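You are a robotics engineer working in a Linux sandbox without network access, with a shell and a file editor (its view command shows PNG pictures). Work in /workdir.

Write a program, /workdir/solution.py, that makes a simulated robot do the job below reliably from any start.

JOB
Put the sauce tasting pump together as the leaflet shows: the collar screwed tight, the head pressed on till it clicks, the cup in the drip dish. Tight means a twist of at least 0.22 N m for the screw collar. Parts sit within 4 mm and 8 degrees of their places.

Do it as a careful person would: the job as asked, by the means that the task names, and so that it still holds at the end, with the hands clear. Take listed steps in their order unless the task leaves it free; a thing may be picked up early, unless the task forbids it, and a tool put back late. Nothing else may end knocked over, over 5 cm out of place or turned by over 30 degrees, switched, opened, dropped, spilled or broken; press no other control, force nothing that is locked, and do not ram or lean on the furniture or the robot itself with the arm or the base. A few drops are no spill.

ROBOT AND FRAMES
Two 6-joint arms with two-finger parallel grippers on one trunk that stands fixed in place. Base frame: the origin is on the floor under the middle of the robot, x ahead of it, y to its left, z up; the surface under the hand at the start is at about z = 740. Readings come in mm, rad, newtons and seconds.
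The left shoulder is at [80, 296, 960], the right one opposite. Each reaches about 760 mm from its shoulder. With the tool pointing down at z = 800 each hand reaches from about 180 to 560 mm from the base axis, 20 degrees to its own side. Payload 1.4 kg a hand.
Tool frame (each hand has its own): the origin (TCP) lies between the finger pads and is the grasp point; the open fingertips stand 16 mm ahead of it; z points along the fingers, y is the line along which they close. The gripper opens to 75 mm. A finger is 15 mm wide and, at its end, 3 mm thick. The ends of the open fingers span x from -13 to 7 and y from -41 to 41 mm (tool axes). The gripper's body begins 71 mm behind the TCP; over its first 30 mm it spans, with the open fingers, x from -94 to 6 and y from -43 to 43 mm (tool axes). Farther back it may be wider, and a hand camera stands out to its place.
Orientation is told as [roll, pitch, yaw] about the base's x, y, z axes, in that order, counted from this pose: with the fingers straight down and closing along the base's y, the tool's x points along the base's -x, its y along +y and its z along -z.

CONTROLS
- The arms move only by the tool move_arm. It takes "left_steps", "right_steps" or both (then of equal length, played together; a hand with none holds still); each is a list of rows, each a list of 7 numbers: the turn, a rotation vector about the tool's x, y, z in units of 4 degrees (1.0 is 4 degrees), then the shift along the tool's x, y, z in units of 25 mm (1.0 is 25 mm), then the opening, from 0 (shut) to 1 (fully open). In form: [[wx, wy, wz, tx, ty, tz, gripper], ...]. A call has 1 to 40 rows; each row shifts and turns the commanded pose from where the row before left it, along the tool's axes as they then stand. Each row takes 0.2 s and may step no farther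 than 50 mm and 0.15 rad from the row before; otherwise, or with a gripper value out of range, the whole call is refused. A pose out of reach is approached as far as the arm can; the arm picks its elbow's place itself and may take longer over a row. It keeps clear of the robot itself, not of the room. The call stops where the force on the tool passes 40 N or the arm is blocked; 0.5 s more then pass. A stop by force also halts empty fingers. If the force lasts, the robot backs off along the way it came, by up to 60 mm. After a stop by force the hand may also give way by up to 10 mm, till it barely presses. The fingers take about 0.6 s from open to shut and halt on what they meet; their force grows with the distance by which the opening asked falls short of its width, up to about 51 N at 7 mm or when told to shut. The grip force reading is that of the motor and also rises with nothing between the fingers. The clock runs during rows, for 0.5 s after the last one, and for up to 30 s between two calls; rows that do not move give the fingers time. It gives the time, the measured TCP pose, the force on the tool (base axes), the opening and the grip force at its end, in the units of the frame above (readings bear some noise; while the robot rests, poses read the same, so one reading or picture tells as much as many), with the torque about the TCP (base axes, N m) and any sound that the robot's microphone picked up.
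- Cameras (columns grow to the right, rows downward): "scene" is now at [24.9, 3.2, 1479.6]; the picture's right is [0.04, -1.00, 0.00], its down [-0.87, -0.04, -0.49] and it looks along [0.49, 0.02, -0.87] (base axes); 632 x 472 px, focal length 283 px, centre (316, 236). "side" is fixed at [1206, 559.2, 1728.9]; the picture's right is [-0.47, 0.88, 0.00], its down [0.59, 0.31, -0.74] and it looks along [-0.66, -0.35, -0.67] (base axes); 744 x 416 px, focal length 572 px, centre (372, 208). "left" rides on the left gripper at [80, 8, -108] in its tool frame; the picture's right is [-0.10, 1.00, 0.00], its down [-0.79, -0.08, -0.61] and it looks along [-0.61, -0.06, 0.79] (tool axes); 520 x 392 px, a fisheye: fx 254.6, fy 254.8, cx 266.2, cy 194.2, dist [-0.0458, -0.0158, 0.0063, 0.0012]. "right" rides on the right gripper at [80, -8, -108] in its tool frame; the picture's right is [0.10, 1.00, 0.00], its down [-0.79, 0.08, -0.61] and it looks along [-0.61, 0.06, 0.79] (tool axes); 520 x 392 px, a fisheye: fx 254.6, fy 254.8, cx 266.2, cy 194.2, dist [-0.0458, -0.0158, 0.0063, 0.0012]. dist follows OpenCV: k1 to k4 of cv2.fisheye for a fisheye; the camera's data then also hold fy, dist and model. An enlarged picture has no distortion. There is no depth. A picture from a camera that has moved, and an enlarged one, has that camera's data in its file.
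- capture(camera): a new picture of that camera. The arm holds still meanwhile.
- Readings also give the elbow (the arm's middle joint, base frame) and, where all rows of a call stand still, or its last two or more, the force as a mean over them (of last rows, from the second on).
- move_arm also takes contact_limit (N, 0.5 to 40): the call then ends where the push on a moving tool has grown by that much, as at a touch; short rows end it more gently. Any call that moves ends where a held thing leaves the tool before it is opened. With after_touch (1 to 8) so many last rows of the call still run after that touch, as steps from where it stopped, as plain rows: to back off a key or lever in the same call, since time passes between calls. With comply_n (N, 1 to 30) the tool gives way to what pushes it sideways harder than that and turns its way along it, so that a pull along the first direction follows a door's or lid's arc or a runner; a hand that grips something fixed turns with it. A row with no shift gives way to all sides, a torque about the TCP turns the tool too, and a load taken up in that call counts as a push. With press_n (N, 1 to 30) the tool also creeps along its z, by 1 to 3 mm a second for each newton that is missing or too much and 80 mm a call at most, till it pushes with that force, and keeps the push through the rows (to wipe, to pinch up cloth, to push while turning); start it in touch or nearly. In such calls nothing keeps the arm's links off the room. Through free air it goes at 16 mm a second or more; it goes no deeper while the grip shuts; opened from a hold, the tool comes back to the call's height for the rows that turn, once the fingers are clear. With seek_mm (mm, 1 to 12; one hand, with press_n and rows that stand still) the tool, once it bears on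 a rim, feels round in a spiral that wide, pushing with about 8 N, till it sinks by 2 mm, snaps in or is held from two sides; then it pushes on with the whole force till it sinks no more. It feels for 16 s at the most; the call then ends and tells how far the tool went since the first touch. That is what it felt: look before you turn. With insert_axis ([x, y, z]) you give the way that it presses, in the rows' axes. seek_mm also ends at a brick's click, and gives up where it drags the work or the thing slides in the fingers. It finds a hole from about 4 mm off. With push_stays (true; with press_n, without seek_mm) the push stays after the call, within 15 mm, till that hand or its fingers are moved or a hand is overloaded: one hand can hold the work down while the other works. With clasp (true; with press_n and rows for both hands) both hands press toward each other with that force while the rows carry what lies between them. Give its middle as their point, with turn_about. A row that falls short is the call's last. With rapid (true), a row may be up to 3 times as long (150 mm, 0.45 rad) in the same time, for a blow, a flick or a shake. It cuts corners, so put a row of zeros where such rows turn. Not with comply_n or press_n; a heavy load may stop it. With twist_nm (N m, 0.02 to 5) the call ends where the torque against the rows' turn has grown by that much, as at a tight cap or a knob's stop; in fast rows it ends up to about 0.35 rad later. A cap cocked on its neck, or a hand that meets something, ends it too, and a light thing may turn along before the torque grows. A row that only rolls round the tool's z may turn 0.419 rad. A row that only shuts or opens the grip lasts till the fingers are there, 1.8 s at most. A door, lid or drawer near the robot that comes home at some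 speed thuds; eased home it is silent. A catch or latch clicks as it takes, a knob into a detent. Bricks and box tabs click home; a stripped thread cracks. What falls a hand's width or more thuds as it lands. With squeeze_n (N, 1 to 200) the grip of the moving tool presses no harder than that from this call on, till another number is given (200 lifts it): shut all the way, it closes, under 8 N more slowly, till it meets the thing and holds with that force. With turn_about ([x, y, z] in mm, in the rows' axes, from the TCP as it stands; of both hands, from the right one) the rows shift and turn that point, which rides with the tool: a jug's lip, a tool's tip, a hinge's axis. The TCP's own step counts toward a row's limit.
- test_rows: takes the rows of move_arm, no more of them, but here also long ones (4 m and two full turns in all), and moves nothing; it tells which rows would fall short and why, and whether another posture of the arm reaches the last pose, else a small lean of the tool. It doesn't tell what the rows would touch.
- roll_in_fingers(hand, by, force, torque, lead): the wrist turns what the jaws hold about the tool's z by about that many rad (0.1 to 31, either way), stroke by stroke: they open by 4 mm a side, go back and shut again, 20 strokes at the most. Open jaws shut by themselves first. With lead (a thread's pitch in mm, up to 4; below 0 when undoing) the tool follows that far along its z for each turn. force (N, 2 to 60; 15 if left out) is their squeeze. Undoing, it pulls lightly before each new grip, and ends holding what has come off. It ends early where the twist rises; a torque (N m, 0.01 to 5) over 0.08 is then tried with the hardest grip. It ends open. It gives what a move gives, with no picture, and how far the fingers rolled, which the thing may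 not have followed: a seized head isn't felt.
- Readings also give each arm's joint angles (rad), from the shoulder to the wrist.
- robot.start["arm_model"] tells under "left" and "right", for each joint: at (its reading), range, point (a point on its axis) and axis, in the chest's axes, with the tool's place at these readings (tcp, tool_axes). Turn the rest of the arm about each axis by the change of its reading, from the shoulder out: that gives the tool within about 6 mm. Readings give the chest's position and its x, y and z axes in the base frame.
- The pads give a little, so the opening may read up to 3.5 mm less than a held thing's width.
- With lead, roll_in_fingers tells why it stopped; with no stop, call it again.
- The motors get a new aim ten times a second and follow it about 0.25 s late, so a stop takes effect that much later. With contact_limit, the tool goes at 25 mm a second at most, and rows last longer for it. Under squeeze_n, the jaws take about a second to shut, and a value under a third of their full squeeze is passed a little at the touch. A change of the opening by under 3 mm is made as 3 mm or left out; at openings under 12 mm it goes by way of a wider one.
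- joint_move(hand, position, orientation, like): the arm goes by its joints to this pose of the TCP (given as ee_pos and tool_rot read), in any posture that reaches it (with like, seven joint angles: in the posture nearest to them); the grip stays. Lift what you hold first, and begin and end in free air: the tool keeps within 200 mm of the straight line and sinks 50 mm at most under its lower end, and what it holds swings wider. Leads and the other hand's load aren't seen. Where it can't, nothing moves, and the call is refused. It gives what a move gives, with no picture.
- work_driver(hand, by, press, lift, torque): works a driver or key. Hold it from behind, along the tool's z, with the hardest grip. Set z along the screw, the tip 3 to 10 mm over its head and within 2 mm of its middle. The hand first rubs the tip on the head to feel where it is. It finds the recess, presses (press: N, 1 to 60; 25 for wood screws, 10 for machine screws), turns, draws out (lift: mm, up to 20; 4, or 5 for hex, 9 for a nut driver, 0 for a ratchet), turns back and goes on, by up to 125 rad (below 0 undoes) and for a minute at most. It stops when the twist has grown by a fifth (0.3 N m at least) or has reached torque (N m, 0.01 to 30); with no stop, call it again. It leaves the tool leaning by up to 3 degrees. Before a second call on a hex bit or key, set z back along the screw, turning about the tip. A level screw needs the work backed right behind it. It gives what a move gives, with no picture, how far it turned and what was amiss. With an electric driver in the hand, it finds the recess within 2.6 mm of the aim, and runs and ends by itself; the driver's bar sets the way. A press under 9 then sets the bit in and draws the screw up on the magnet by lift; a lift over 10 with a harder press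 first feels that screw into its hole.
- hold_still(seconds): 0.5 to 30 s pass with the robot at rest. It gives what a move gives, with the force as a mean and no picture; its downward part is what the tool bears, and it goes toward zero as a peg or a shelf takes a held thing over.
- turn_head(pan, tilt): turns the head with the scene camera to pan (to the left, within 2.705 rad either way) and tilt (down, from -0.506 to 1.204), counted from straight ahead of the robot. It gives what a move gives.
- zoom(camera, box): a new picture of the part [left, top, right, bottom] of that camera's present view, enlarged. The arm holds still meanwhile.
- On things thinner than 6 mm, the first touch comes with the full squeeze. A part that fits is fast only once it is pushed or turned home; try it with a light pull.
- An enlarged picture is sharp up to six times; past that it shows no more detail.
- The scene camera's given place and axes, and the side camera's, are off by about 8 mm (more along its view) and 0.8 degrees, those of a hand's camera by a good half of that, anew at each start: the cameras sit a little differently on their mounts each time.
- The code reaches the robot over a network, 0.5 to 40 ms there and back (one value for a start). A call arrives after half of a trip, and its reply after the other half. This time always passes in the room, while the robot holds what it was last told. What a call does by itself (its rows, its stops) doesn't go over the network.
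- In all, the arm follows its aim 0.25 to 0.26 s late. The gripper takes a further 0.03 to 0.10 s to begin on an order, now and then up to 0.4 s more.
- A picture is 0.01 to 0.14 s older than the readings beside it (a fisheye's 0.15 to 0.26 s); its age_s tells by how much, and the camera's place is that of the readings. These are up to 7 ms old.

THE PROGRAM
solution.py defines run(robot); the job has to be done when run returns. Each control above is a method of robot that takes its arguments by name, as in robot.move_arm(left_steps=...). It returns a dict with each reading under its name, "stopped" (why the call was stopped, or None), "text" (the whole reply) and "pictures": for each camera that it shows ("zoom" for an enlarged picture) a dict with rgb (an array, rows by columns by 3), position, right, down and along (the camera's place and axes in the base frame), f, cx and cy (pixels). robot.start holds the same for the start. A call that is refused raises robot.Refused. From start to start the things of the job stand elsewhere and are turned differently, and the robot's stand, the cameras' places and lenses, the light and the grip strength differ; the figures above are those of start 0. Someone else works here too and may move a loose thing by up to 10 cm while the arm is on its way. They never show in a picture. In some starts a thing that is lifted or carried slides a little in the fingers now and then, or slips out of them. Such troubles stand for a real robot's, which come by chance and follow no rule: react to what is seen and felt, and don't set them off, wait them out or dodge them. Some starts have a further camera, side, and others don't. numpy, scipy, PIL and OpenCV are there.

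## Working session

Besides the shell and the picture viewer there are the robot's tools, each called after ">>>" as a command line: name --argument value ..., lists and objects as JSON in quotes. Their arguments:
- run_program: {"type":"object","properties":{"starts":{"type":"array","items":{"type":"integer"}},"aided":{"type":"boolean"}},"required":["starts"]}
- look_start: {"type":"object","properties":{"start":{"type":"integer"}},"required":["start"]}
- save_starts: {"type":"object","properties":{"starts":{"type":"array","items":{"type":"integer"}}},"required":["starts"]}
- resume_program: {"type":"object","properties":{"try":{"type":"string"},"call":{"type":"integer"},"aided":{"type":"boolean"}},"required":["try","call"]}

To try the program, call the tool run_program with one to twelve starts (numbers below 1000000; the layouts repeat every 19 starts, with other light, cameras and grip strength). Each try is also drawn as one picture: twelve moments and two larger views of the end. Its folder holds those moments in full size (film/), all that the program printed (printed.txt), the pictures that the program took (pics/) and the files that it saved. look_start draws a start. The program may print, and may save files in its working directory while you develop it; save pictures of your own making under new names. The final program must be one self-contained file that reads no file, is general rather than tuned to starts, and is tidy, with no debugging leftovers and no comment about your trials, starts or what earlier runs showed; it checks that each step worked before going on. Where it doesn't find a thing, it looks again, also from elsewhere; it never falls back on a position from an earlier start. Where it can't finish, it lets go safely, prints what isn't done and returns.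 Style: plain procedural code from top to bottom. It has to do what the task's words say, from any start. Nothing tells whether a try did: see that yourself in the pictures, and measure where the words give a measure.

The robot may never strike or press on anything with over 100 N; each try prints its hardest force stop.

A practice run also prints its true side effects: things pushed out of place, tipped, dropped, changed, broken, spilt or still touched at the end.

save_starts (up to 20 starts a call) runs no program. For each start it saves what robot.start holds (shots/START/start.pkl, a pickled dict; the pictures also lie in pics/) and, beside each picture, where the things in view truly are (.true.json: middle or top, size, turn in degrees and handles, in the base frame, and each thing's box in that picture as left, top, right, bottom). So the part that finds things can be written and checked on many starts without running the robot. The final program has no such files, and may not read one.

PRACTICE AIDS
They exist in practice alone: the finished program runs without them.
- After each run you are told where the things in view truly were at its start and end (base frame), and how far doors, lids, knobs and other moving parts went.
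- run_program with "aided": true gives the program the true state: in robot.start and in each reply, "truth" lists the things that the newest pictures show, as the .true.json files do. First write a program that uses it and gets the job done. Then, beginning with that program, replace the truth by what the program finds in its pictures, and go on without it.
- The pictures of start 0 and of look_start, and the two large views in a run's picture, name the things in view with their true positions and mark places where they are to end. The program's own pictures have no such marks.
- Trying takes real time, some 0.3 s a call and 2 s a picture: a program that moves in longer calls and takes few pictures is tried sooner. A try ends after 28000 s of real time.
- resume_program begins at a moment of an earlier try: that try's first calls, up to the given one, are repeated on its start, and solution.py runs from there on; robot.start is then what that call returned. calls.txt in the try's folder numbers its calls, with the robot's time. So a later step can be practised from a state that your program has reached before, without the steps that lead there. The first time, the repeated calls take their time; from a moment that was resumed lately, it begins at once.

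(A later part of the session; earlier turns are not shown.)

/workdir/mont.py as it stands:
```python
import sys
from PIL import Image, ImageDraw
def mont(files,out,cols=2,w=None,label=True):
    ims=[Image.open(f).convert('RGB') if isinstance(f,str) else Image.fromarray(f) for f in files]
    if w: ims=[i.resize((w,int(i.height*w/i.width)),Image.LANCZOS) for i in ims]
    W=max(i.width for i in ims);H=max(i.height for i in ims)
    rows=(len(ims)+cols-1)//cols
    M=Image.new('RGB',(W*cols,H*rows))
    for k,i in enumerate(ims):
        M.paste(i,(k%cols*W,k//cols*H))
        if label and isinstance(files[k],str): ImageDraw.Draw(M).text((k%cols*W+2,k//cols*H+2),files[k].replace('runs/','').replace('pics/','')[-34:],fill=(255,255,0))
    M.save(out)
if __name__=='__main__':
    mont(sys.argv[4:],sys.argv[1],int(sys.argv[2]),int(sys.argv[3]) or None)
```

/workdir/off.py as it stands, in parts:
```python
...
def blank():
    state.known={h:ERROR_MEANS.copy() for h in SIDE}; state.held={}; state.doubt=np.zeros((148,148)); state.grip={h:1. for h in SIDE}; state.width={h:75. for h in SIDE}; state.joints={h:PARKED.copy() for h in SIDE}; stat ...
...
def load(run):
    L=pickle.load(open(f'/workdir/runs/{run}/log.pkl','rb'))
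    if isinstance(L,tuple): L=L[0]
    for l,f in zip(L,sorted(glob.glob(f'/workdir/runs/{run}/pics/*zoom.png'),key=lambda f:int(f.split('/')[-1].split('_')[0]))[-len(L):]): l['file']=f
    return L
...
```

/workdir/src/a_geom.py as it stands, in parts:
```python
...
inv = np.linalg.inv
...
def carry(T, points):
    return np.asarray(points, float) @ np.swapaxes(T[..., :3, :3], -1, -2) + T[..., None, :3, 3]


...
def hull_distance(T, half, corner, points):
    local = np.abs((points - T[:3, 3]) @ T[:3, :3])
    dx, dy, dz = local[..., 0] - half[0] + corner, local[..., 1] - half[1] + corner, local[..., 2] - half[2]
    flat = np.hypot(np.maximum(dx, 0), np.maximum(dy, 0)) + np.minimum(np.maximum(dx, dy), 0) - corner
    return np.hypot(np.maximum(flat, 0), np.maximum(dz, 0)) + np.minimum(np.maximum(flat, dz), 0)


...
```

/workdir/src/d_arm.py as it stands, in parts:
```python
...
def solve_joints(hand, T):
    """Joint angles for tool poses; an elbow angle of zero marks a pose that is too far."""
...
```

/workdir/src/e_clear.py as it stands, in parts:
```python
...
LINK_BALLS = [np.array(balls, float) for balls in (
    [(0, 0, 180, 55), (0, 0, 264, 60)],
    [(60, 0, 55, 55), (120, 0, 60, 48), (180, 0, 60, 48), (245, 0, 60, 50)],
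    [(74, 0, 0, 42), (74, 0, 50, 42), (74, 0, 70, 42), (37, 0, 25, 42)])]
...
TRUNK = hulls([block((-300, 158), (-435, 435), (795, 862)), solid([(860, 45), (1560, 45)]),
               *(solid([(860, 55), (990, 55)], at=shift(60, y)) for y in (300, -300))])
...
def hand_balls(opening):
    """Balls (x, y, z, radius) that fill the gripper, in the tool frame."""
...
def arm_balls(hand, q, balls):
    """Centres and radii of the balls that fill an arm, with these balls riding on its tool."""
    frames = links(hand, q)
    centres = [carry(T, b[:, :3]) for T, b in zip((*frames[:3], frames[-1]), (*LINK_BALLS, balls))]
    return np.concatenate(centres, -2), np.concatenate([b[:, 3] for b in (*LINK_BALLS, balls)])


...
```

```bash
cd /workdir/src; cat i_hand.py j_screw.py k_job.py
```

```text
# ---------------------------------------------------------------- taking and setting down

def nudge_allowance(name, across):
    """How a standing thing may have been shifted and turned since it was seen."""
    return spread(across / 7, across / 2, across, across / 7, middle_of(name) - spot(pose_of(name)))


def slip_allowance(name):
    """How a held part may have slid in the fingers since it was seen."""
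    root = lever(spot(state.known[name]) - [0, 0, 8]) * [1 * DEG, 4 * DEG, 2 * DEG, 2, 0.5, 2]
    return root @ root.T


def still_held(name):
    """Whether the fingers are still apart and their camera sees the part between them."""
    hand = state.held[name]
    if state.width[hand] < state.hold.least - 1:
        return False
    view = photograph(hand, middle_of(name), size_of(name) + 15)
    return recognise(view, name, slip_allowance(name)) or recognise(view, name, 9 * slip_allowance(name))


def close_on(name, plan):
    """Closes the fingers on a part by the planned grasp, looking at it on the way down."""
    hand, state.hold = plan.hand, plan.hold
    set_fingers(hand, plan.hold.opening)
    travel(OTHER[hand], PARKED)
    travel(hand, solve_joints(hand, shift(z=LIFT) @ pose_of(name) @ plan.grasp))
    for height in (LIFT, 35, 14):
        reach(hand, shift(z=height) @ pose_of(name) @ plan.grasp, 1.0)
        view = photograph(hand, middle_of(name), size_of(name) + 10 + height / 3)
        if recognise(view, name, nudge_allowance(name, height / 20)) is False:
            if name not in state.fitted:
                forget(name)
            raise Trouble(f"the {name} is not where it was")
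    reach(hand, shift(z=12) @ pose_of(name) @ plan.grasp)
    missing = lower(hand, pose_of(name) @ plan.grasp)
    note("take: missing", missing, "lag", lag(hand)[3:])
    if missing > 4:
        raise Trouble(f"the fingers do not get down to the {name}")
    recognise(photograph(hand, middle_of(name), size_of(name) + 10), name)
    set_fingers(hand, plan.hold.stop, plan.hold.squeeze)
    note("width", state.width[hand], "force", state.reply[hand + "_grip_force"])
    if not plan.hold.least < state.width[hand] < plan.hold.width + 3:
        raise Trouble(f"the fingers missed the {name}")
    held = inv(tool_now(hand)) @ pose_of(name)
    note("grasp off", motion_between(EYE, held @ plan.grasp) / ([DEG] * 3 + [1] * 3))
    state.held[name] = hand
    assume(name, shift(y=-spot(held @ plan.grasp)[1]) @ held, np.zeros((6, 6)))
    loosen(name, slip_allowance(name) + spread(1.5, 1.5, 0.3, 0.3, [0, 0, 8] - spot(held)))


def over_seat(name):
    return name in state.known and norm((middle_of(name) - spot(seat_of(name), *MIDDLES[name]))[:2]) < 25


def lift_clear(name):
    """Lifts a held part clear of the table, or of its seat."""
    to_hover = seat_of(name)[2, 3] + SEATS[name].fall + SEATS[name].entry + HOVER - pose_of(name)[2, 3]
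    rise(state.held[name], max(to_hover if over_seat(name) else TABLE + LIFT + 20 - middle_of(name)[2], 5))


def loosen_grip(hand):
    set_fingers(hand, max(state.width[hand] + RELEASE, state.hold.width + RELEASE - 1, 14))


def let_go(name):
    hand, T = state.held[name], pose_of(name)
    relax(hand)
    loosen_grip(hand)
    forget(name)
    assume(name, T, spread(2, 2, 2, 2, T[:3, :3] @ MIDDLES[name]))
    withdraw(hand, 50)


def easiest_goal(name, goals, entry):
    """The one of these poses to which the hand can bring its part most easily as it holds it now."""
    hand = state.held[name]
    costs = awkwardness(hand, goals @ inv(state.known[name]), (0, entry / 2, entry + HOVER),
                        state.hold.width + RELEASE, obstacles())
    note("goal cost", costs.min())
    if costs.min() > 2.2:
        raise Trouble(f"the {name} lies badly in the fingers")
    return goals[costs.argmin()]


def set_down(name, places):
    """Puts a held part on the table at one of these places."""
    hand, goal = state.held[name], easiest_goal(name, places, 15)
    travel(hand, solve_joints(hand, shift(z=30) @ goal @ inv(state.known[name])))
    if not still_held(name):
        raise Trouble(f"the {name} slipped away")
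    reach(hand, shift(z=9) @ goal @ inv(state.known[name]))
    lower(hand, shift(z=-4) @ goal @ inv(state.known[name]))
    let_go(name)
    state.finder[name] = "scene"
    if not recognise(photograph(hand, middle_of(name), size_of(name) + 25), name, nudge_allowance(name, 4)):
        forget(name)


def fetch(name):
    """Gets a part into a hand that can fit it, by way of another place on the table if need be."""
    for _ in range(4):
        if over_seat(name):
            park()
        else:
            check_table(name)
        plan, direct = plan_carry(name)
        note("plan", plan.hand, direct, plan.cost, plan.hold.width, np.degrees(np.arccos(-(pose_of(name) @ plan.grasp)[2, 2])))
        state.failed.append((name, plan.hand, pose_of(name) @ plan.grasp))
        close_on(name, plan)
        lift_clear(name)
        if not still_held(name):
            raise Trouble(f"the {name} slipped away")
        if direct:
            return
        set_down(name, turned_copies(name, plan.goal))
    raise Trouble(f"the {name} cannot be turned to suit its seat")


# ---------------------------------------------------------------- fitting

def watch(name, cameras, point):
    """Measures by sight how a held part stands to the thing that it goes onto."""
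    base, seen = SEATS[name].on, set()
    for camera in cameras:
        view = photograph(camera, point, 70)
        for thing, allowance in ((base, nudge_allowance(base, 0.5)), (name, slip_allowance(name))):
            if thing in seen:
                recognise(view, thing)
            elif recognise(view, thing, allowance) or recognise(view, thing, 16 * allowance):
                seen.add(thing)
    return len(seen) == 2


def tool_over_seat(name, turn, height):
    """The tool's pose that holds a part so high over its place of release; the collar starts over the piston's stem."""
    T = shift(z=SEATS[name].fall + height) @ seat_of(name) @ turn
    if name == "collar" and height > 20:
        T[:2, 3] = spot(pose_of("piston"), z=66)[:2]
    return T @ inv(state.known[name])


def post_observer(name, turn, point):
    """Brings the free hand's camera to where it sees a point from the side. Returns the cameras that look on."""
    hand = state.held[name]
    own = unit((point - spot(camera_now(hand))) * [1, 1, 0])
    directions = carry(spin("z", np.radians([55, 90, 125, -55, -90, -125])), [own - 0.5 * UP])[:, 0]
    coming = [solve_joints(hand, tool_over_seat(name, turn, h)) for h in (SEATS[name].entry / 2, -25 * (name == "head"))]
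    with suppress(NoWay):
        look_from(OTHER[hand], point, directions, 170, 20, coming)
        return hand, OTHER[hand]
    return hand, "scene"


def press_head():
    """Pushes the head straight down till it clicks; the soft arm pushes the harder the farther its aim is ahead."""
    hand, clicks = state.held["head"], state.clicks
    set_fingers(hand, 0, 199)
    start = tool_now(hand)
    while state.clicks == clicks and -lag(hand)[5] < 120 and state.reply[hand + "_contact_force"][2] < 36:
        motion, trail = 0.9 * way_to(hand, shift(z=tool_now(hand)[2, 3] - start[2, 3]) @ start), lag(hand)
        shove(hand, motion + 5 * (trail / -trail[5] if -trail[5] > 14 else np.r_[0, 0, 0, -UP]))
    note("press", lag(hand)[3:], state.reply[hand + "_contact_force"], state.clicks - clicks)
    for _ in range(8):
        if norm(lag(hand)[3:]) > 5:
            shove(hand, -0.6 * lag(hand))
    if state.clicks == clicks:
        raise Trouble("the head does not click")


def fit_part(name):
    """Brings a held part over its seat, lines it up by sight, lowers it till it bears and lets go."""
    hand, place = state.held[name], SEATS[name]
    turn = inv(shift(z=place.fall) @ seat_of(name)) @ easiest_goal(name, release_poses(name), place.entry)
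    travel(OTHER[hand], PARKED)
    travel(hand, solve_joints(hand, tool_over_seat(name, turn, place.entry + HOVER)))
    if not still_held(name):
        raise Trouble(f"the {name} slipped away")
    mouth = spot(seat_of(name)) + (place.fall + place.entry) * UP
    cameras = post_observer(name, turn, mouth + 10 * UP)
    for height in (HOVER, 7, 5, 5, 5):
        reach(hand, tool_over_seat(name, turn, place.entry + height), 0.5)
        if not watch(name, cameras, mouth + 10 * UP):
            raise Trouble(f"the {name} cannot be lined up with the {place.on}")
        off = motion_between(pose_of(name), tool_over_seat(name, turn, place.entry + height) @ state.known[name])
        note("off", off / ([DEG] * 3 + [1] * 3))
        if height < HOVER and norm(off[3:5]) < 0.7 and norm(off[:3]) < 2 * DEG:
            break
    reach(hand, tool_over_seat(name, turn, place.entry + 4), 0.4)
    if name != "collar" or lower(hand, tool_over_seat(name, turn, 25)) < 1:
        lower(hand, tool_over_seat(name, turn, 0 if place.fall else -5))
    note("fit: lag", lag(hand)[3:])
    watch(name, cameras, mouth if place.fall or name == "head" else mouth - 0.3 * place.entry * UP)
    off = motion_between(shift(z=place.fall) @ seat_of(name) @ turn, pose_of(name))
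    note("fit: off", off / ([DEG] * 3 + [1] * 3))
    if off[5] > {"head": 14, "ball": 6, "spring": 10}.get(name, place.slack + 1) or norm(off[3:5]) > 7:
        raise Trouble(f"the {name} is stuck short of its seat")
    if name == "head":
        press_head()
    let_go(name)


def inspect(name):
    """Looks at a fitted part and at what it sits on from two sides, or down the barrel. Returns whether it is there."""
    base, sightings, sunk = SEATS[name].on, 0, SEATS[name].fall > 0
    loosen(base, nudge_allowance(base, 3 if sunk else 0.7))
    for attempt, hand in enumerate([*SIDE] * 2):
        point = spot(pose_of(base), z=105) if sunk or name == "barrel" else middle_of(name)
        direction = (0, 0, -1) if sunk else (0.7 - 0.25 * attempt * (attempt > 1), -0.7 * SIDE[hand], -0.7)
        with suppress(NoWay):
            if sunk:
                travel(OTHER[hand], PARKED)
            look_from(hand, point, [direction], 150 if sunk else 190)
            view = photograph(hand, point, 35 if sunk else 60 if name == "barrel" else 85)
            recognise(view, base)
            if sunk:
                assume(name, seat_of(name), spread(2, 30, 1.2, 1.5))
                sightings += bool(recognise(view, name, strict=0.3 if name == "ball" else 0.08))
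            else:
                sightings += bool(recognise(view, name) or recognise(view, name, spread(5, 5, 4, 8)))
        if sightings == 2 - sunk:
            break
    return sightings > 0


def is_seated(name):
    if not inspect(name):
        forget(name)
        return False
    off = inv(seat_of(name)) @ pose_of(name)
    note("in seat", motion_between(EYE, off) / ([DEG] * 3 + [1] * 3))
    return (abs(spot(off, *MIDDLES[name])[2] - MIDDLES[name][2]) < SEATS[name].slack and norm(spot(off)[:2]) < 7
            and off[2, 2] > np.cos(SEATS[name].lean))


def misplacement(name):
    """The level shift, and for the head the turn, that would bring a fitted part to the very middle of its seat."""
    height = 100 if name == "barrel" else 0
    gap = (spot(seat_of(name), z=height) - spot(pose_of(name), z=height)) * [1, 1, 0]
    if name == "head":
        return np.r_[0, 0, motion_between(pose_of(name), seat_of(name))[2], 0, 0, 0]
    return np.r_[0, 0, 0, gap]


def straighten(name):
    """Slides the barrel or the cup to the middle of its seat, or turns the head's spout to the dish."""
    limit = {"barrel": 1.2, "cup": 2.0, "head": 1.0}[name]
    for attempt in range(4):
        loosen(name, nudge_allowance(name, 2))
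        if not inspect(name):
            raise Trouble(f"the {name} is no longer in its place")
        off = misplacement(name)
        note("misplaced", name, off / ([DEG] * 3 + [1] * 3))
        if norm(off[3:]) + abs(off[2]) / (4 * DEG) < limit * (1 + 0.25 * attempt):
            return
        plan = best_carry(name, picks(name, pose_of(name)), nudged(pose_of(name), off)[None], 0)
        if not plan:
            raise Trouble(f"no hand can set the {name} straight")
        close_on(name, plan)
        for _ in range(2):
            reach(plan.hand, nudged(pose_of(name), misplacement(name)) @ inv(state.known[name]), 0.4)
            watch(name, [plan.hand], spot(tool_now(plan.hand), z=10))
        let_go(name)
    raise Trouble(f"the {name} does not stay straight")


# ---------------------------------------------------------------- screwing the collar down

SCREWED_DOWN = 93.7
TIGHT = 0.42
WRIST_STIFFNESS = 0.17


def best_stroke():
    """A hand and its poses about the collar, a degree apart, for the longest easy clockwise stroke."""
    best, collar = Record(score=-np.inf), shift(*spot(pose_of("collar")))
    for hand in SIDE:
        for tilt in np.arange(-45, 60, 7.5):
            grasps = spin("z", -np.arange(360) * DEG) @ shift(z=9) @ spin("y", tilt * DEG) @ DOWN @ shift(4, 0, -8)
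            easy = awkwardness(hand, collar @ grasps[::5], (-4, 20), 72, obstacles()) < 0.8
            runs = [np.cumprod(np.roll(easy, -k)).sum() for k in range(len(easy))]
            length = min(5 * max(runs) - 5, 180)
            if length > 30 and length - 1.5 * abs(tilt) > best.score:
                grasps = np.roll(grasps, -5 * np.argmax(runs), 0)[:length + 1]
                best = Record(score=length - 1.5 * abs(tilt), hand=hand, grasps=grasps)
    if best.score == -np.inf:
        raise Trouble("no hand can turn the collar")
    return best.hand, best.grasps


def follow(hand, tools):
    play(hand, links(hand, as_read(hand, solve_joints(hand, tools)))[-1])


def twist(hand):
    """The clockwise twist on the tool in N m, by the torque reading and by the give of the wrist."""
    return np.array([state.reply[hand + "_wrist_torque"][2], -WRIST_STIFFNESS * lag(hand)[2] / DEG])


def thread_left():
    return spot(pose_of("collar"))[2] - seat_of("jar")[2, 3] - SCREWED_DOWN


def turn_stroke(hand, tools, idle):
    """Turns the held collar through these poses. Returns True once the twist is TIGHT over that of idle turning."""
    done, step = 0, 5
    while done < len(tools) - 1:
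        ahead = np.arange(done, min(done + step, len(tools) - 1), 6) + 6
        ahead = np.minimum(ahead, min(done + step, len(tools) - 1))
        follow(hand, tools[ahead])
        done, extra = ahead[-1], twist(hand) - np.median(idle, 0)
        TRACE.append(f"{done}:{extra[0]:.2f}/{extra[1]:.2f}")
        if extra.mean() > TIGHT and extra.min() > 0.8 * TIGHT:
            return True
        if state.width[hand] < 48.5:
            raise Trouble("the fingers slid off the collar")
        if extra.mean() < 0.12:
            idle.append(twist(hand))
        step = 2 if extra.mean() > 0.12 else 30 if thread_left() > 4.5 else 5
    return False


def screw_collar():
    """Turns the collar down stroke by stroke till it is tight."""
    hand, grasps = best_stroke()
    idle = [np.full(2, 0.08)]
    travel(OTHER[hand], PARKED)
    set_fingers(hand, 75)
    travel(hand, solve_joints(hand, shift(*spot(pose_of("collar"), z=20)) @ grasps[0]), 15)
    for _ in range(1600 // len(grasps)):
        reach(hand, shift(*spot(pose_of("collar"))) @ grasps[0], 1.5)
        view = photograph(hand, spot(pose_of("collar")), 60)
        recognise(view, "jar", spread(0.2, 1, 0.5, 0.05))
        if not recognise(view, "collar", spread(0.3, 0.1, 0.7, 1.2)):
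            raise Trouble("the collar is not on the jar")
        tools = shift(*spot(pose_of("collar"))) @ grasps
        reach(hand, tools[0])
        set_fingers(hand, 0, 40)
        TRACE.clear()
        tight = turn_stroke(hand, shift(z=-3) @ tools, idle)
        note("left", thread_left(), " ".join(TRACE[-12:]))
        relax(hand)
        set_fingers(hand, 75)
        if tight:
            withdraw(hand, 50)
            for name in ("jar", "barrel", "piston", "collar"):
                loosen(name, nudge_allowance(name, 1.5))
            if not inspect("collar") or thread_left() > 3:
                raise Trouble("the collar binds before it is down")
            note("thread left", thread_left())
            return
        follow(hand, tools[::-6])
    raise Trouble("the collar does not get tight")


# ---------------------------------------------------------------- the job

def recover():
    """After a mishap: takes the push out of the arms, lifts a part that is still held, and frees the empty hands."""
    for name, hand in list(state.held.items()):
        with suppress(Trouble):
            relax(hand)
            if name in state.fitted:
                let_go(name)
            elif still_held(name):
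                lift_clear(name)
            else:
                fell_on_seat = over_seat(name)
                forget(name)
                if fell_on_seat:
                    assume(name, seat_of(name), spread(3, 3, 3, 5))
    for hand in SIDE:
        if hand not in state.held.values():
            with suppress(Trouble):
                relax(hand)
                if state.squeezing[hand]:
                    loosen_grip(hand)
                if norm(joints_now(hand) - PARKED) > 0.2:
                    withdraw(hand, 50)


def insist(step, *arguments):
    """Carries out a step, and again after a mishap."""
    for tries_left in reversed(range(9 if step is install else 3)):
        try:
            return step(*arguments)
        except Trouble as trouble:
            note("TROUBLE", trouble)
            recover()
            if not tries_left:
                raise


def put_aside(name):
    set_down(name, np.vstack([turned_copies(name, place) for place in free_places(name)[:100]]))


def install(name):
    """Gets a part from wherever it is into its seat, and sees that it sits there."""
    state.tries += 1
    if name in state.held and state.tries % 3 == 0:
        put_aside(name)
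    if name in state.held or not (over_seat(name) and is_seated(name)):
        if name not in state.held:
            fetch(name)
        fit_part(name)
        if not is_seated(name):
            raise Trouble(f"the {name} does not sit right")
    state.fitted.append(name)
    state.tries = 0
    if name in ("jar", "barrel", "dish", "cup"):
        settle_upright(name, seat_of(name)[2, 3])


def begin(robot):
    state.robot, state.lenses = robot, robot.start["pictures"]
    state.known, state.doubt = {}, np.zeros((SLOTS["leaflet"][-1] + 1,) * 2)
    state.joints, state.width, state.aim, state.grip = {}, {}, {}, {hand: 1.0 for hand in SIDE}
    state.squeezing = {hand: False for hand in SIDE}
    state.held, state.finder, state.fitted, state.failed, state.clicks, state.tries = {}, {}, [], [], 0, 0
    for hand in SIDE:
        assume(hand, ERROR_MEANS.copy(), np.diag(ERROR_SIZES ** 2))
    take_reply(robot.start)


STEPS = [("the look round", survey),
         ("the jar in the stand", install, "jar"),
         ("the barrel in the jar", install, "barrel"),
         ("the ball in the barrel", install, "ball"),
         ("the spring in the barrel", install, "spring"),
         ("the barrel in the middle of the jar", straighten, "barrel"),
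         ("the piston in the barrel", install, "piston"),
         ("the barrel in the middle under the collar", straighten, "barrel"),
         ("the collar on the jar", install, "collar"),
         ("the collar screwed tight", screw_collar),
         ("the head clicked on", install, "head"),
         ("the dish in its frame", install, "dish"),
         ("the cup in the dish", install, "cup"),
         ("the spout over the cup", straighten, "head"),
         ("the cup in the middle of the dish", straighten, "cup")]


def run(robot):
    begin(robot)
    for k, (label, step, *arguments) in enumerate(STEPS):
        try:
            insist(step, *arguments)
        except Exception as trouble:
            note("FAILED", traceback.format_exc())
            print(f"Not done: {label} ({trouble})")
            if step is not straighten:
                print("Not begun:", "; ".join(later[0] for later in STEPS[k + 1:]) or "nothing")
                break
    for release in (put_aside, let_go):
        for name in list(state.held):
            with suppress(Trouble):
                release(name)
    with suppress(Trouble):
        park()
```

```bash
cd /workdir/src; cat z_debug.py y_dev.py y_probe.py; cat ../off.py; cat /tmp/show.py /tmp/a.py /tmp/pl.sh; ls /tmp/*.py
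```

```text
import pickle, time, traceback
np.set_printoptions(precision=2, suppress=True, linewidth=170)
LOG = []
NAMES = {"square pump jar": "jar", "pump barrel": "barrel", "valve ball": "ball", "pump spring": "spring", "pump piston": "piston",
         "screw collar": "collar", "pump head": "head", "drip dish": "dish", "tasting cup": "cup", "pump stand": "stand",
         "drying board": "board", "pump leaflet": "leaflet"}
def truth_pose(t):
    n = NAMES[t["name"]]; c = np.array(t["centre"]); yaw = t["yaw"] * DEG; tilt = t["tilt"] * DEG
    if n == "stand": return shift(c[0], c[1], 740) @ spin("z", yaw + 90 * DEG) @ shift(33)
    if n == "board": return shift(c[0], c[1], 740) @ spin("z", yaw + 90 * DEG)
    if n == "leaflet": return shift(c[0], c[1], 740) @ spin("z", yaw + 90 * DEG) @ shift(-92)
    if n == "ball": return shift(*c)
    if n == "head": return shift(*c) @ spin("z", yaw - 90 * DEG) @ shift(-28.3, 0, -16)
    if tilt > 0.8: return shift(*c) @ spin("z", yaw - 90 * DEG) @ spin("y", tilt) @ shift(z=-t["size"][2] / 2)
    return shift(*c) @ spin("z", yaw) @ shift(z=-t["size"][2] / 2)
def draw(view, items, scale=1, gamma=0.8):
    im = cv2.resize((255 * (view.rgb / 255.) ** gamma).astype(np.uint8), None, fx=scale, fy=scale, interpolation=cv2.INTER_CUBIC)
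    for name, T, *col in items:
        for u in project(view, carry(T, visible_edges(view, name, T)[0])):
            cv2.circle(im, tuple(int(round(((a + .5) * scale - .5) * 16)) for a in u), 13, col[0] if col else (255, 0, 255), -1, cv2.LINE_AA, 4)
    return im
import copy
def snapshot():
    d={k:copy.deepcopy(v) for k,v in vars(state).items() if k not in("robot","reply","lenses","hold")}; d["hold"]=Record(**{**vars(getattr(state,"hold",Record())),"grasps":None})
    d["reply"]={a:b for a,b in state.reply.items() if a not in("pictures","truth")}; d["doubt"]=d["doubt"].astype(np.float64)
    return d
def restore(d):
    state.squeezing={h:False for h in SIDE}
    for k,v in d.items(): setattr(state,k,copy.deepcopy(v))
VERBOSE=True
def report(view,name,T,cov,fit):
    m=motion_between(T,fit.T); m[3:]=spot(fit.T,*MIDDLES.get(name,(0,0,0)))-spot(T,*MIDDLES.get(name,(0,0,0)))
    if LOG: LOG[-1].setdefault("fits",[]).append((name,T,fit.T,fit.quality))
    if VERBOSE: out(f"      #{len(LOG)-1} {view.camera[0]} {name} q{fit.quality:.2f} sh{fit.share:.2f} s{surprise(T,cov,fit.T):.0f} d{np.round(m[:3]/DEG,1)}{np.round(m[3:],1)}")
class Spy:
    def __init__(self, robot): self.r = robot; self.start = robot.start; self.Refused = robot.Refused; self.calls = 0; self.truth = {NAMES[t['name']]: t for t in robot.start.get('truth', []) if t['name'] in NAMES}
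    def __getattr__(self, name):
        def f(**k):
            r = getattr(self.r, name)(**k); self.calls += 1
            for t in r.get("truth", []):
                if t["name"] in NAMES: self.truth[NAMES[t["name"]]] = t
            if name == "zoom":
                p = r["pictures"]["zoom"]
                LOG.append(dict(camera=k["camera"], call=self.calls, pic={a: b for a, b in p.items() if a != "rgb"}, truth=r.get("truth"), state=snapshot()))
            elif r.get("stopped") or "out of reach" in r["text"] or "heard" in r["text"]:
                out("   !!", self.calls, name, r.get("stopped"), [l for l in r["text"].split("\n") if "reach" in l or "heard" in l])
            return r
        return f
MARKS=[]
OUT=[]
def out(*a): OUT.append(" ".join(map(str,a)))
def note(*a):
    if a[0] in("TROUBLE",): print("   ",state.robot.calls if hasattr(state,"robot") else "",*a)
    out("   ",*[round(float(x),2) if isinstance(x,(float,np.floating)) else x for x in a])
def mark(label):
    MARKS.append(dict(label=label,call=state.robot.calls,t=state.reply["t"],state=snapshot(),lenses={c:{**l,"rgb":np.zeros(l["rgb"].shape[:2]+(0,))} for c,l in state.lenses.items()},truth=dict(state.robot.truth)))
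    out(f"== {label} at call {state.robot.calls} t {state.reply['t']:.0f}")
def resume(robot):
    import glob
    for f in sorted(glob.glob("/workdir/runs/*/marks.pkl"))[::-1]:
        for m in pickle.load(open(f,"rb")):
            if abs(m["t"]-robot.start["t"])<1.5 and norm(np.subtract(m["state"]["reply"]["left_ee_pos"],robot.start["left_ee_pos"]))<1.5 and norm(np.subtract(m["state"]["reply"]["right_ee_pos"],robot.start["right_ee_pos"]))<1.5:
                restore(m["state"]); state.robot=robot; state.lenses=m["lenses"]; robot.calls=m["call"]; robot.truth={**m["truth"],**robot.truth}; take_reply(dict(robot.start,stopped=None))
                out("resumed",f,m["label"]); return m["label"]
    raise SystemExit(f"no mark for t={robot.start['t']}")
def save():
    open("out.txt","w").write("\n".join(OUT)+"\n"); pickle.dump(LOG, open("log.pkl", "wb")); pickle.dump(MARKS, open("marks.pkl", "wb"))
def against_truth():
    out("   off truth:",{n:np.round(middle_of(n)-spot(truth_pose(t),*MIDDLES[n])).tolist() for n,t in state.robot.truth.items() if n in state.known and n!="leaflet"})
def resume_log(robot, run):
    l=[l for l in pickle.load(open(f"/workdir/runs/{run}/log.pkl","rb")) if l["state"]["reply"]["t"]<=robot.start["t"]+.01][-1]
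    restore(l["state"]); state.robot=robot; state.lenses=pickle.load(open("/workdir/runs/018_start0/marks.pkl","rb"))[0]["lenses"]; state.aim={}; take_reply(dict(robot.start,stopped=None))
TRACE=[]
real_run, real_insist, ALL = run, insist, list(STEPS)
def insist(step,*arguments):
    k=[i for i,s in enumerate(ALL) if s[1] is step and tuple(s[2:])==arguments and i>=state.at][0]; state.at=k+1
    mark(f"{k} {ALL[k][0]}")
    try: real_insist(step,*arguments)
    finally:
        if k==0 and "stand" in state.known: against_truth()
        elif arguments: out("    truth",{n:(t["centre"],t["tilt"],t["yaw"]) for n,t in state.robot.truth.items() if n in(arguments[0],SEATS[arguments[0]].on)})
        save()
def run(robot):
    global begin
    robot=Spy(robot); t0=time.time(); state.at=0
    if robot.start["t"]>0:
        state.at=first=int(resume(robot).split()[0]); state.at=first; STEPS[:first]=[]; begin=lambda robot:None
    try: real_run(robot)
    except Exception: print("CRASH",traceback.format_exc()[-400:])
    mark("99 end"); save(); print("calls",robot.calls,"pics",len(LOG),"real",round(time.time()-t0),"cpu",round(time.process_time()))
import re
def run(robot):
    robot=Spy(robot); begin(robot); park(); R=[]
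    for hand in SIDE:
        s=SIDE[hand]
        travel(hand,solve_joints(hand,shift(330,120*s,930)@DOWN)); cur=state.aim[hand]; n=0
        while n<170:
            mode=n%4
            T=shift(rng.uniform(300,360),s*rng.uniform(-150,480),rng.uniform(750,830))@spin("z",rng.uniform(-3.14,3.14))@spin("y",rng.uniform(-1,1))@DOWN; d=np.array([-4.5,0,0])
            if mode==3: T=shift(rng.uniform(100,200),T[1,3],rng.uniform(930,960))@axes(0,T[:3,0],T[:3,2]); d=np.array([0,0,-4.])
            P=shift(*(np.arange(40)[:,None]*d).T)@T; q=solve_joints(hand,P)
            cl=distance_to(TRUNK,*arm_balls(hand,q,hand_balls(75)))
            k=np.argmax(cl<-3)
            if cl[0]<40 or k==0 or joint_slack(hand,q[:k+1]).min()<0.02: continue
            op=rng.choice([25,50,75]); poses=np.array([cur,*P[:k+1]]); steps=inv(poses[:-1])@poses[1:]
            rows=np.column_stack([Rotation.from_matrix(steps[:,:3,:3]).as_rotvec()/(4*DEG),steps[:,:3,3]/25,np.full(len(steps),op/75)])
            r=robot.r.test_rows(**{hand+"_steps":rows.tolist()}); n+=1
            R.append((hand,P[:k+1],op,r["text"]))
        travel(hand,PARKED)
    pickle.dump(R,open("probe.pkl","wb"))
import glob,sys,json
for f in sorted(glob.glob('/workdir/src/[a-x]_*.py'))+['/workdir/src/z_debug.py']: exec(compile(open(f).read(),f,'exec'))
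sys.path.insert(0,'/workdir')
from mont import mont
def blank():
    state.known={h:ERROR_MEANS.copy() for h in SIDE}; state.held={}; state.doubt=np.zeros((148,148)); state.grip={h:1. for h in SIDE}; state.width={h:75. for h in SIDE}; state.joints={h:PARKED.copy() for h in SIDE}; state.aim={}; state.finder={}; state.fitted=[]; state.failed=[]; state.clicks=0; state.tries=0; state.squeezing={h:False for h in SIDE}
def layout(k):
    blank(); t=json.load(open('/workdir/truth19.json'))[str(k)]
    for n,x in t.items():
        if n in NAMES: state.known[NAMES[n]]=truth_pose(x)
    if 'stand' not in state.known: state.known['stand']=shift(*{1:(391,-50),16:(541,0)}[k],740)
    if 'leaflet' not in state.known: state.known['leaflet']=state.known['stand']@shift(75,230)
def load(run):
    L=pickle.load(open(f'/workdir/runs/{run}/log.pkl','rb'))
    if isinstance(L,tuple): L=L[0]
    for l,f in zip(L,sorted(glob.glob(f'/workdir/runs/{run}/pics/*zoom.png'),key=lambda f:int(f.split('/')[-1].split('_')[0]))[-len(L):]): l['file']=f
    return L
def view_of(l):
    if 'state' in l: restore(l['state'])
    else: state.reply=dict(l['reply'],stopped=None); take_reply(state.reply)
    v=make_view(dict(l['pic'],rgb=cv2.imread(l['file'])[...,::-1].copy()),camera_now(l['camera'])); v.camera=l['camera']; place_blockers(v)
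    return v
def truths(L):
    return {NAMES[t['name']]:t for l in L for t in (l['truth'] or []) if t['name'] in NAMES}
def grid(ims,n,w=640,out='/workdir/m.png'):
    ims=[cv2.resize(i,(w,int(w*i.shape[0]/i.shape[1])),interpolation=cv2.INTER_AREA if w<i.shape[1] else cv2.INTER_CUBIC) for i in ims]; h=max(i.shape[0] for i in ims)
    ims=[np.pad(i,((0,h-i.shape[0]),(0,0),(0,0))) for i in ims]
    while len(ims)%n: ims.append(0*ims[0])
    cv2.imwrite(out,np.vstack([np.hstack(ims[i:i+n]) for i in range(0,len(ims),n)])[...,::-1])
def crop(v,items,p,r,S=3):
    im=draw(v,items,S,0.7); u=project(v,p)*S; h=int(r*v.f/norm(p-spot(v.T))*S)
    im=np.pad(im,((h,h),(h,h),(0,0))); u=np.clip(u.astype(int)+h,h,np.array(im.shape[1::-1])-h)
    return im[u[1]-h:u[1]+h,u[0]-h:u[0]+h].copy()
def old_views(run):
    L=load(run); blank(); p=L[0]['pic']; assume('scene',axes(p['position'],p['right'],p['along']),spread(.6,.6,6,8))
    return L,[view_of(l) for l in L[:11]]
def topmap(c,r=170,S=1.5,extra=()):
    im=np.full((int(2*r*S),int(2*r*S),3),255,np.uint8)
    px=lambda p:np.stack([(c[1]+r-p[...,1])*S,(c[0]+r-p[...,0])*S],-1).astype(np.int32)
    for T,half,corner in obstacles():
        P=carry(T,np.vstack([ring(z,*half[:2],corner,0,0)[::4] for z in(-half[2],half[2])]))
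        cv2.polylines(im,[cv2.convexHull(px(P))],True,(int(min(255,(P[:,2].max()-740)*3)),0,0),1)
    for b in extra: cv2.circle(im,tuple(px(b[:3]).tolist()),int(b[3]*S),(0,160,0),1)
    return im
exec(open('/workdir/off.py').read())
L=load(sys.argv[1]); ims=[]
for k in map(int,sys.argv[4:]):
    v=view_of(L[k]); im=draw(v,[(n,F) for n,T,F,q in L[k].get('fits',[])] if sys.argv[3]!='raw' else [],1,0.7)
    cv2.putText(im,str(k),(4,22),0,0.8,(255,255,0),2); ims.append(im)
n=int(sys.argv[2]); grid(ims,n,min(640,1600//n))
exec(open('/workdir/off.py').read())
import re
blank(); R=pickle.load(open('runs/032_start43/probe.pkl','rb')); D=[]
for hand,P,op,text in R:
    m=re.search(r"fall short: row (\d+).*?row \d+: (.*?); short by ([\d.]+)",text)
    if not m: 
        T=P[-1]; kind='free'
    else:
        k=int(m.group(1))-1
        if k==0 or 'body' not in m.group(2): continue
        d=unit(P[1,:3,3]-P[0,:3,3]); T=shift(*(-d*float(m.group(3))))@P[k]; kind='x' if d[0]<-.5 else 'z'
    c,r=arm_balls(hand,solve_joints(hand,T),hand_balls(op)); d=np.array([hull_distance(*b,c)-r for b in TRUNK]); i,j=np.unravel_index(d.argmin(),d.shape)
    loc=carry(inv(T),c[j:j+1])[0]; nl=sum(map(len,LINK_BALLS))
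    part='link%d'%j if j<nl else 'cam' if loc[0]>60 else 'stalk' if loc[2]<-115 and r[j]==10 else 'motor' if r[j]==31 else 'knob' if r[j]==19 else 'rail' if r[j]==14 else 'finger' if loc[2]<-15 else 'tip'
    D.append((kind,part,i,d.min(),c[j],op,hand,T))
pickle.dump(D,open('/tmp/D.pkl','wb'))
for key in sorted({(d[0],d[1],d[2]) for d in D}):
    a=[d for d in D if d[:3]==key]; print(key,len(a),np.percentile([d[3] for d in a],[0,25,50,75,100]).round(1))
a=sorted([d for d in D if d[0]=='x' and d[2]==0 and d[1] in('finger','tip','rail')],key=lambda d:d[4][2]); print([(int(d[4][2]),int(d[3])) for d in a][::2])
a=sorted([d for d in D if d[0]=='x' and d[2]==0 and d[1] in('finger','tip','rail')],key=lambda d:abs(d[4][1])); print([(int(abs(d[4][1])),int(d[3])) for d in a][::3])
(python /tmp/plan19.py 0 $* > /tmp/p0.txt & python /tmp/plan19.py 1 $* > /tmp/p1.txt; wait); cat /tmp/p0.txt /tmp/p1.txt | sort -n | python -c "
import sys,re
for l in sys.stdin:
    k,rest=l.split(' ',1); P=rest.split('|'); print(k,[p.strip() for p in P if 'VIA' in p or 'NONE' in p or float(re.search(r'\d\.\d\d',p).group())>1.0], l.split()[-1])"
/tmp/a.py
/tmp/e.py
/tmp/ed.py
/tmp/g1.py
/tmp/g2.py
/tmp/g3.py
/tmp/h.py
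/tmp/j1.py
/tmp/l1.py
/tmp/plan19.py
/tmp/s.py
/tmp/show.py
/tmp/t1.py
/tmp/v1.py
```

```bash
cd /workdir; cat > /tmp/b.py <<'EOF'
exec(open('/workdir/off.py').read())
blank(); D=pickle.load(open('/tmp/D.pkl','rb'))
print(len(D))
# support function of the robot's hand shape in tool axes: plate face at x=X0; direction -x in tool axes
for kind in 'xz':
  rows=[]
  for k,part,i,cl,c,op,hand,T in D:
    if k!=kind or i!=0: continue
    n=T[:3,:3].T@np.array([-1,0,0] if k=='x' else [0,0,-1])
    rows.append((part,op,round(cl),np.round(n,2).tolist(),np.round(c).tolist()))
  for part in ('tip','finger','rail','cam'):
    for op in (25,50,75):
        a=[r[2] for r in rows if r[0]==part and r[1]==op]
        if a: print(kind,part,op,len(a),sorted(a))
print(set(d[0] for d in D))
EOF
python /tmp/b.py; python -c "
import pickle
R=pickle.load(open('/workdir/runs/032_start43/probe.pkl','rb'))
for r in R[:4]: print(r[3][:600]); print()"
```

```text
338
x tip 25 11 [2, 5, 8, 9, 9, 12, 15, 17, 18, 22, 25]
x tip 50 13 [6, 9, 12, 13, 14, 14, 15, 15, 16, 16, 17, 19, 21]
x tip 75 11 [4, 6, 6, 7, 7, 7, 7, 8, 8, 8, 9]
x finger 25 9 [9, 12, 16, 17, 21, 25, 26, 27, 29]
x finger 50 44 [10, 12, 12, 13, 14, 15, 15, 15, 16, 16, 16, 16, 17, 17, 17, 18, 18, 18, 18, 18, 18, 19, 19, 19, 19, 19, 19, 20, 20, 20, 20, 20, 20, 21, 21, 21, 21, 21, 21, 22, 22, 22, 22, 23]
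x finger 75 55 [3, 3, 4, 5, 5, 5, 5, 6, 6, 6, 6, 6, 7, 7, 7, 7, 7, 7, 7, 7, 7, 7, 7, 7, 7, 8, 8, 8, 8, 8, 8, 9, 9, 9, 9, 9, 9, 9, 9, 10, 10, 10, 10, 10, 10, 10, 10, 10, 11, 11, 11, 11, 12, 12, 13]
x rail 25 40 [12, 13, 16, 17, 17, 17, 17, 18, 19, 20, 20, 21, 21, 22, 22, 23, 24, 24, 24, 24, 24, 24, 25, 25, 25, 25, 25, 25, 26, 26, 26, 27, 27, 28, 28, 29, 29, 29, 29, 29]
x rail 50 6 [11, 14, 15, 19, 20, 21]
x cam 25 17 [-3, -3, -2, 1, 4, 5, 5, 5, 5, 6, 7, 8, 15, 15, 16, 16, 16]
x cam 50 15 [-1, 0, 0, 0, 2, 3, 3, 4, 5, 6, 11, 11, 13, 18, 19]
x cam 75 5 [3, 5, 5, 8, 11]
z tip 25 14 [-2, -1, -1, -1, -1, -1, 0, 0, 11, 12, 12, 14, 15, 23]
z tip 50 16 [-2, -2, -2, -2, -2, -1, -1, -1, -1, 0, 0, 7, 7, 8, 11, 15]
z tip 75 15 [-2, -2, -2, -2, -1, -1, -1, -1, -1, -1, -1, -1, 0, 3, 4]
z finger 25 3 [3, 9, 9]
z finger 75 1 [6]
z cam 50 1 [7]
{'z', 'x', 'free'}
left hand would fall short: row 14, 15, 16 (row 14: the arm would meet the robot's body; short by 6.0 mm and 0.0 rad; no clear posture reaches the last pose from here; it does with the tool turned by [-0.454, 0.209, -0.14] rad about the base axes)

left hand would fall short: row 25, 26, 27 (row 25: the arm would meet the robot's body; short by 7.0 mm and 0.0 rad; no clear posture reaches the last pose from here; it does with the tool turned by [0.436, 0.227, -0.175] rad about the base axes)

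left hand would fall short: row 24, 25, 26 (row 24: the arm would meet the robot's body; short by 5.0 mm and 0.0 rad; no clear posture reaches the last pose from here; it does with the tool turned by [-0.105, 0.244, 0.035] rad about the base axes)

left hand would fall short: row 23 (row 23: the arm would meet the robot's body; short by 6.0 mm and 0.0 rad; no clear posture reaches the last pose from here; it does with the tool turned by [-0.14, 0.192, 0.122] rad about the base axes)
```

```bash
cd /workdir; cat > /tmp/b.py <<'EOF'
exec(open('/workdir/off.py').read())
blank(); D=pickle.load(open('/tmp/D.pkl','rb'))
rows=[]; nl=sum(map(len,LINK_BALLS))
for k,part,i,cl,c,op,hand,T in D:
    if k=='free': continue
    c,r=arm_balls(hand,solve_joints(hand,T),hand_balls(75)); d=np.array([hull_distance(*b,c)-r for b in TRUNK]); i,j=np.unravel_index(d.argmin(),d.shape)
    loc=carry(inv(T),c[j:j+1])[0]
    part='link%d'%j if j<nl else 'cam' if loc[0]>60 else 'stalk' if loc[2]<-115 and r[j]==10 else 'motor' if r[j]==31 else 'knob' if r[j]==19 else 'rail' if r[j]==14 else 'finger' if loc[2]<-15 else 'tip'
    rows.append((k,part,i,round(d.min()),np.round(c[j]).tolist()))
for key in sorted({r[:3] for r in rows}):
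    print(key,sorted(r[3] for r in rows if r[:3]==key))
print(sorted((r[4][2],r[3]) for r in rows if r[0]=='x' and r[1] in('tip','finger') and r[2]==0)[::3])
EOF
python /tmp/b.py; grep -n "meet the robot" runs/031_start4[35]/out.txt | cut -c1-260 | head -8;  grep -c "meet the robot" runs/031*/out.txt
```

```text
('x', 'cam', np.int64(0)) [-3, -3, -2, -1, 0, 0, 0, 1, 2, 3, 3, 3, 4, 4, 5, 5, 5, 5, 5, 5, 5, 6, 6, 7, 8, 8, 11]
('x', 'cam', np.int64(3)) [2, 3]
('x', 'finger', np.int64(0)) [-1, 1, 1, 2, 3, 3, 4, 4, 4, 4, 4, 4, 5, 5, 5, 5, 5, 5, 5, 5, 6, 6, 6, 6, 6, 6, 6, 6, 6, 6, 6, 6, 6, 6, 7, 7, 7, 7, 7, 7, 7, 7, 7, 7, 7, 7, 7, 7, 7, 7, 7, 7, 7, 7, 7, 7, 7, 7, 7, 7, 7, 8, 8, 8, 8, 8, 8, 8, 8, 8, 8, 8, 8, 8, 8, 8, 8, 8, 8, 8, 8, 8, 9, 9, 9, 9, 9, 9, 9, 9, 9, 9, 9, 9, 9, 9, 9, 9, 9, 9, 9, 9, 9, 9, 9, 9, 9, 9, 9, 9, 9, 10, 10, 10, 10, 10, 10, 10, 10, 10, 10, 10, 10, 10, 10, 10, 10, 10, 10, 10, 10, 10, 10, 10, 10, 11, 11, 11, 11, 11, 11, 11, 11, 11, 11, 11, 11, 11, 11, 11, 11, 11, 11, 12, 12, 12, 12, 12, 12, 12, 12, 12, 12, 13, 13]
('x', 'knob', np.int64(0)) [10]
('x', 'link6', np.int64(0)) [0, 0, 8]
('x', 'rail', np.int64(0)) [12]
('x', 'stalk', np.int64(0)) [0]
('x', 'tip', np.int64(0)) [4, 5, 5, 5, 5, 6, 6, 6, 6, 6, 6, 6, 6, 6, 7, 7, 7, 7, 7, 7, 7, 7, 7, 8, 8, 8, 8, 8, 8, 8, 9, 9, 9, 9, 10]
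('z', 'cam', np.int64(2)) [6, 20, 24, 38]
('z', 'cam', np.int64(3)) [12]
('z', 'finger', np.int64(0)) [1, 3, 3, 6]
('z', 'tip', np.int64(0)) [-3, -3, -3, -2, -2, -2, -2, -2, -2, -2, -2, -2, -2, -2, -2, -2, -1, -1, -1, -1, -1, -1, -1, -1, -1, -1, -1, -1, -1, -1, -1, -1, -1, 0, 0, 0, 1, 2, 2, 2, 3, 4, 4, 4, 5, 8]
[(778.0, 10), (786.0, 8), (788.0, 9), (789.0, 9), (790.0, 7), (791.0, 4), (791.0, 8), (792.0, 6), (792.0, 13), (793.0, 11), (794.0, 5), (794.0, 8), (795.0, 11), (797.0, 8), (799.0, 8), (799.0, 11), (800.0, 8), (803.0, 7), (804.0, 9), (806.0, 11), (809.0, 2), (809.0, 10), (810.0, 10), (812.0, 6), (814.0, 7), (816.0, 8), (818.0, 5), (820.0, 7), (823.0, 9), (823.0, 10), (828.0, 10), (833.0, 11), (835.0, 11), (837.0, 12), (839.0, 12), (842.0, 11), (845.0, 7), (847.0, 8), (848.0, 9), (849.0, 11), (850.0, 13), (852.0, 8), (853.0, 7), (854.0, 7), (854.0, 12), (857.0, 10), (858.0, 8), (859.0, 9), (861.0, 8), (861.0, 12), (862.0, 10), (863.0, 7), (864.0, 6), (864.0, 7), (865.0, 5), (866.0, 4), (866.0, 6), (866.0, 9), (867.0, 4), (868.0, 6), (869.0, 6), (869.0, 7), (870.0, 9), (872.0, 6), (872.0, 8), (876.0, 4), (877.0, 3)]
runs/031_start43/out.txt:96:   !! 180 move_arm None ["left hand out of reach, approached as far as the arm can: row 4 (row 4: the arm would meet the robot's body; short by 6.0 mm and 0.0 rad)"]
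runs/031_start43/out.txt:97:   !! 181 move_arm None ["left hand out of reach, approached as far as the arm can: row 1 (row 1: the arm would meet the robot's body; short by 6.0 mm and 0.0 rad)"]
runs/031_start43/out.txt:110:   !! 196 move_arm None ["right hand out of reach, approached as far as the arm can: row 3 (row 3: the arm would meet the robot's body; short by 5.0 mm and 0.0 rad)"]
runs/031_start43/out.txt:123:   !! 212 move_arm None ["right hand out of reach, approached as far as the arm can: row 3 (row 3: the arm would meet the robot's body; short by 10.0 mm and 0.0 rad)"]
runs/031_start45/out.txt:187:   !! 445 move_arm None ["left hand out of reach, approached as far as the arm can: row 4 (row 4: the arm would meet the robot's body; short by 6.0 mm and 0.0 rad)"]
runs/031_start39/out.txt:0
runs/031_start40/out.txt:0
runs/031_start41/out.txt:0
runs/031_start43/out.txt:4
runs/031_start44/out.txt:0
runs/031_start45/out.txt:1
```

```bash
cd /workdir; ls runs/031_start43; sed -n 178,183p runs/031_start43/calls.txt | cut -c1-400; sed -n 88,126p runs/031_start43/out.txt | cut -c1-170
```

```text
calls.txt
film
film.png
log.pkl
marks.pkl
out.txt
pics
printed.txt
solution.py
178 203.1 s hold_still
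179 203.1 s zoom
180 204.5 s move_arm
181 205.2 s move_arm
182 206.2 s move_arm
183 206.9 s move_arm
      #55 s spring q0.56 sh1.00 s0 d[0. 0. 0.][ 0.  -0.1 -0. ]
      #55 s piston q0.85 sh1.00 s0 d[ 0.1 -0.  -0. ][ 0.   0.  -0.1]
      #55 s collar q0.85 sh1.00 s0 d[ 0.  -0.  -0.1][ 0.1 -0.  -0.1]
      #55 s head q0.85 sh1.00 s0 d[ 0.1  0.2 -0. ][-0.2 -0.1  0.2]
      #55 s dish q0.48 sh1.00 s0 d[-0.  0. -0.][ 0.1 -0.1  0.1]
      #55 s cup q0.68 sh1.00 s0 d[ 0. -0. -0.][-0.   0.   0.1]
    plan left True 0.72 27 2.13
      #56 l barrel q0.69 sh1.00 s5 d[-0.5 -0.2 -1.3][ 1.2 -4.5  3.7]
   !! 180 move_arm None ["left hand out of reach, approached as far as the arm can: row 4 (row 4: the arm would meet the robot's body; short by 6.0 mm and 0.0 rad)"]
   !! 181 move_arm None ["left hand out of reach, approached as far as the arm can: row 1 (row 1: the arm would meet the robot's body; short by 6.0 mm and 0.0 rad)"]
    TROUBLE the left hand met something
      #58 s barrel q0.72 sh1.00 s2 d[-0.1 -0.   1. ][-0.6  3.2  0.2]
      #58 s ball q0.47 sh1.00 s0 d[-0. -0. -0.][ 0.1 -0.2 -0. ]
      #58 s spring q0.57 sh1.00 s0 d[ 0.1 -0.   0.1][ 0.  -0.1  0. ]
      #58 s piston q0.86 sh1.00 s0 d[ 0.1 -0.  -0. ][ 0.1  0.  -0.1]
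      #58 s collar q0.85 sh1.00 s0 d[-0. -0. -0.][ 0.  -0.  -0.1]
      #58 s head q0.85 sh1.00 s0 d[0.  0.1 0. ][-0.2 -0.   0.3]
      #58 s dish q0.48 sh1.00 s0 d[-0.  0.  0.][-0.   0.1  0.1]
      #59 s dish q0.45 sh1.00 s1 d[0.2 0.  0. ][-1.1  0.4 -0.3]
      #59 s cup q0.68 sh1.00 s0 d[ 0.  -0.1  0. ][-0.1  0.   0. ]
    plan right True 1.0 27 32.14
      #60 r barrel q0.73 sh1.00 s2 d[-0.6 -0.1 -0.2][-3.2  1.4  1.1]
   !! 196 move_arm None ["right hand out of reach, approached as far as the arm can: row 3 (row 3: the arm would meet the robot's body; short by 5.0 mm and 0.0 rad)"]
    TROUBLE the right hand met something
      #62 s barrel q0.73 sh1.00 s1 d[ 0.1 -0.   0.3][ 2.6 -1.1  0.3]
      #62 s ball q0.47 sh1.00 s0 d[-0. -0.  0.][ 0.2 -0.7 -0. ]
      #62 s spring q0.57 sh1.00 s0 d[ 0.1 -0.   0.1][-0.1 -0.1  0. ]
      #62 s piston q0.84 sh1.00 s0 d[ 0.1 -0.  -0. ][ 0.1  0.1 -0.1]
      #62 s collar q0.85 sh1.00 s0 d[-0. -0. -0.][ 0.  -0.  -0.1]
      #62 s head q0.85 sh1.00 s0 d[ 0.   0.1 -0. ][-0.1 -0.   0.3]
      #62 s dish q0.48 sh1.00 s1 d[-0.1 -0.  -0. ][ 1.1 -0.4  0.2]
      #63 s dish q0.45 sh1.00 s0 d[ 0.  -0.1  0.1][-0.1  0.  -0. ]
      #63 s cup q0.70 sh1.00 s0 d[ 0. -0.  0.][ 0.2 -0.2  0. ]
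    plan right True 1.7 27 31.55
      #64 r barrel q0.72 sh1.00 s0 d[-0.1 -0.  -0.2][-1.9  0.5  0.3]
   !! 212 move_arm None ["right hand out of reach, approached as far as the arm can: row 3 (row 3: the arm would meet the robot's body; short by 10.0 mm and 0.0 rad)"]
    TROUBLE the right hand met something
      #66 s barrel q0.72 sh1.00 s1 d[0.1 0.  0.3][ 1.6 -0.4  0.3]
      #66 s ball q0.38 sh1.00 s0 d[-0.  0. -0.][ 0.  -0.3 -0. ]
```

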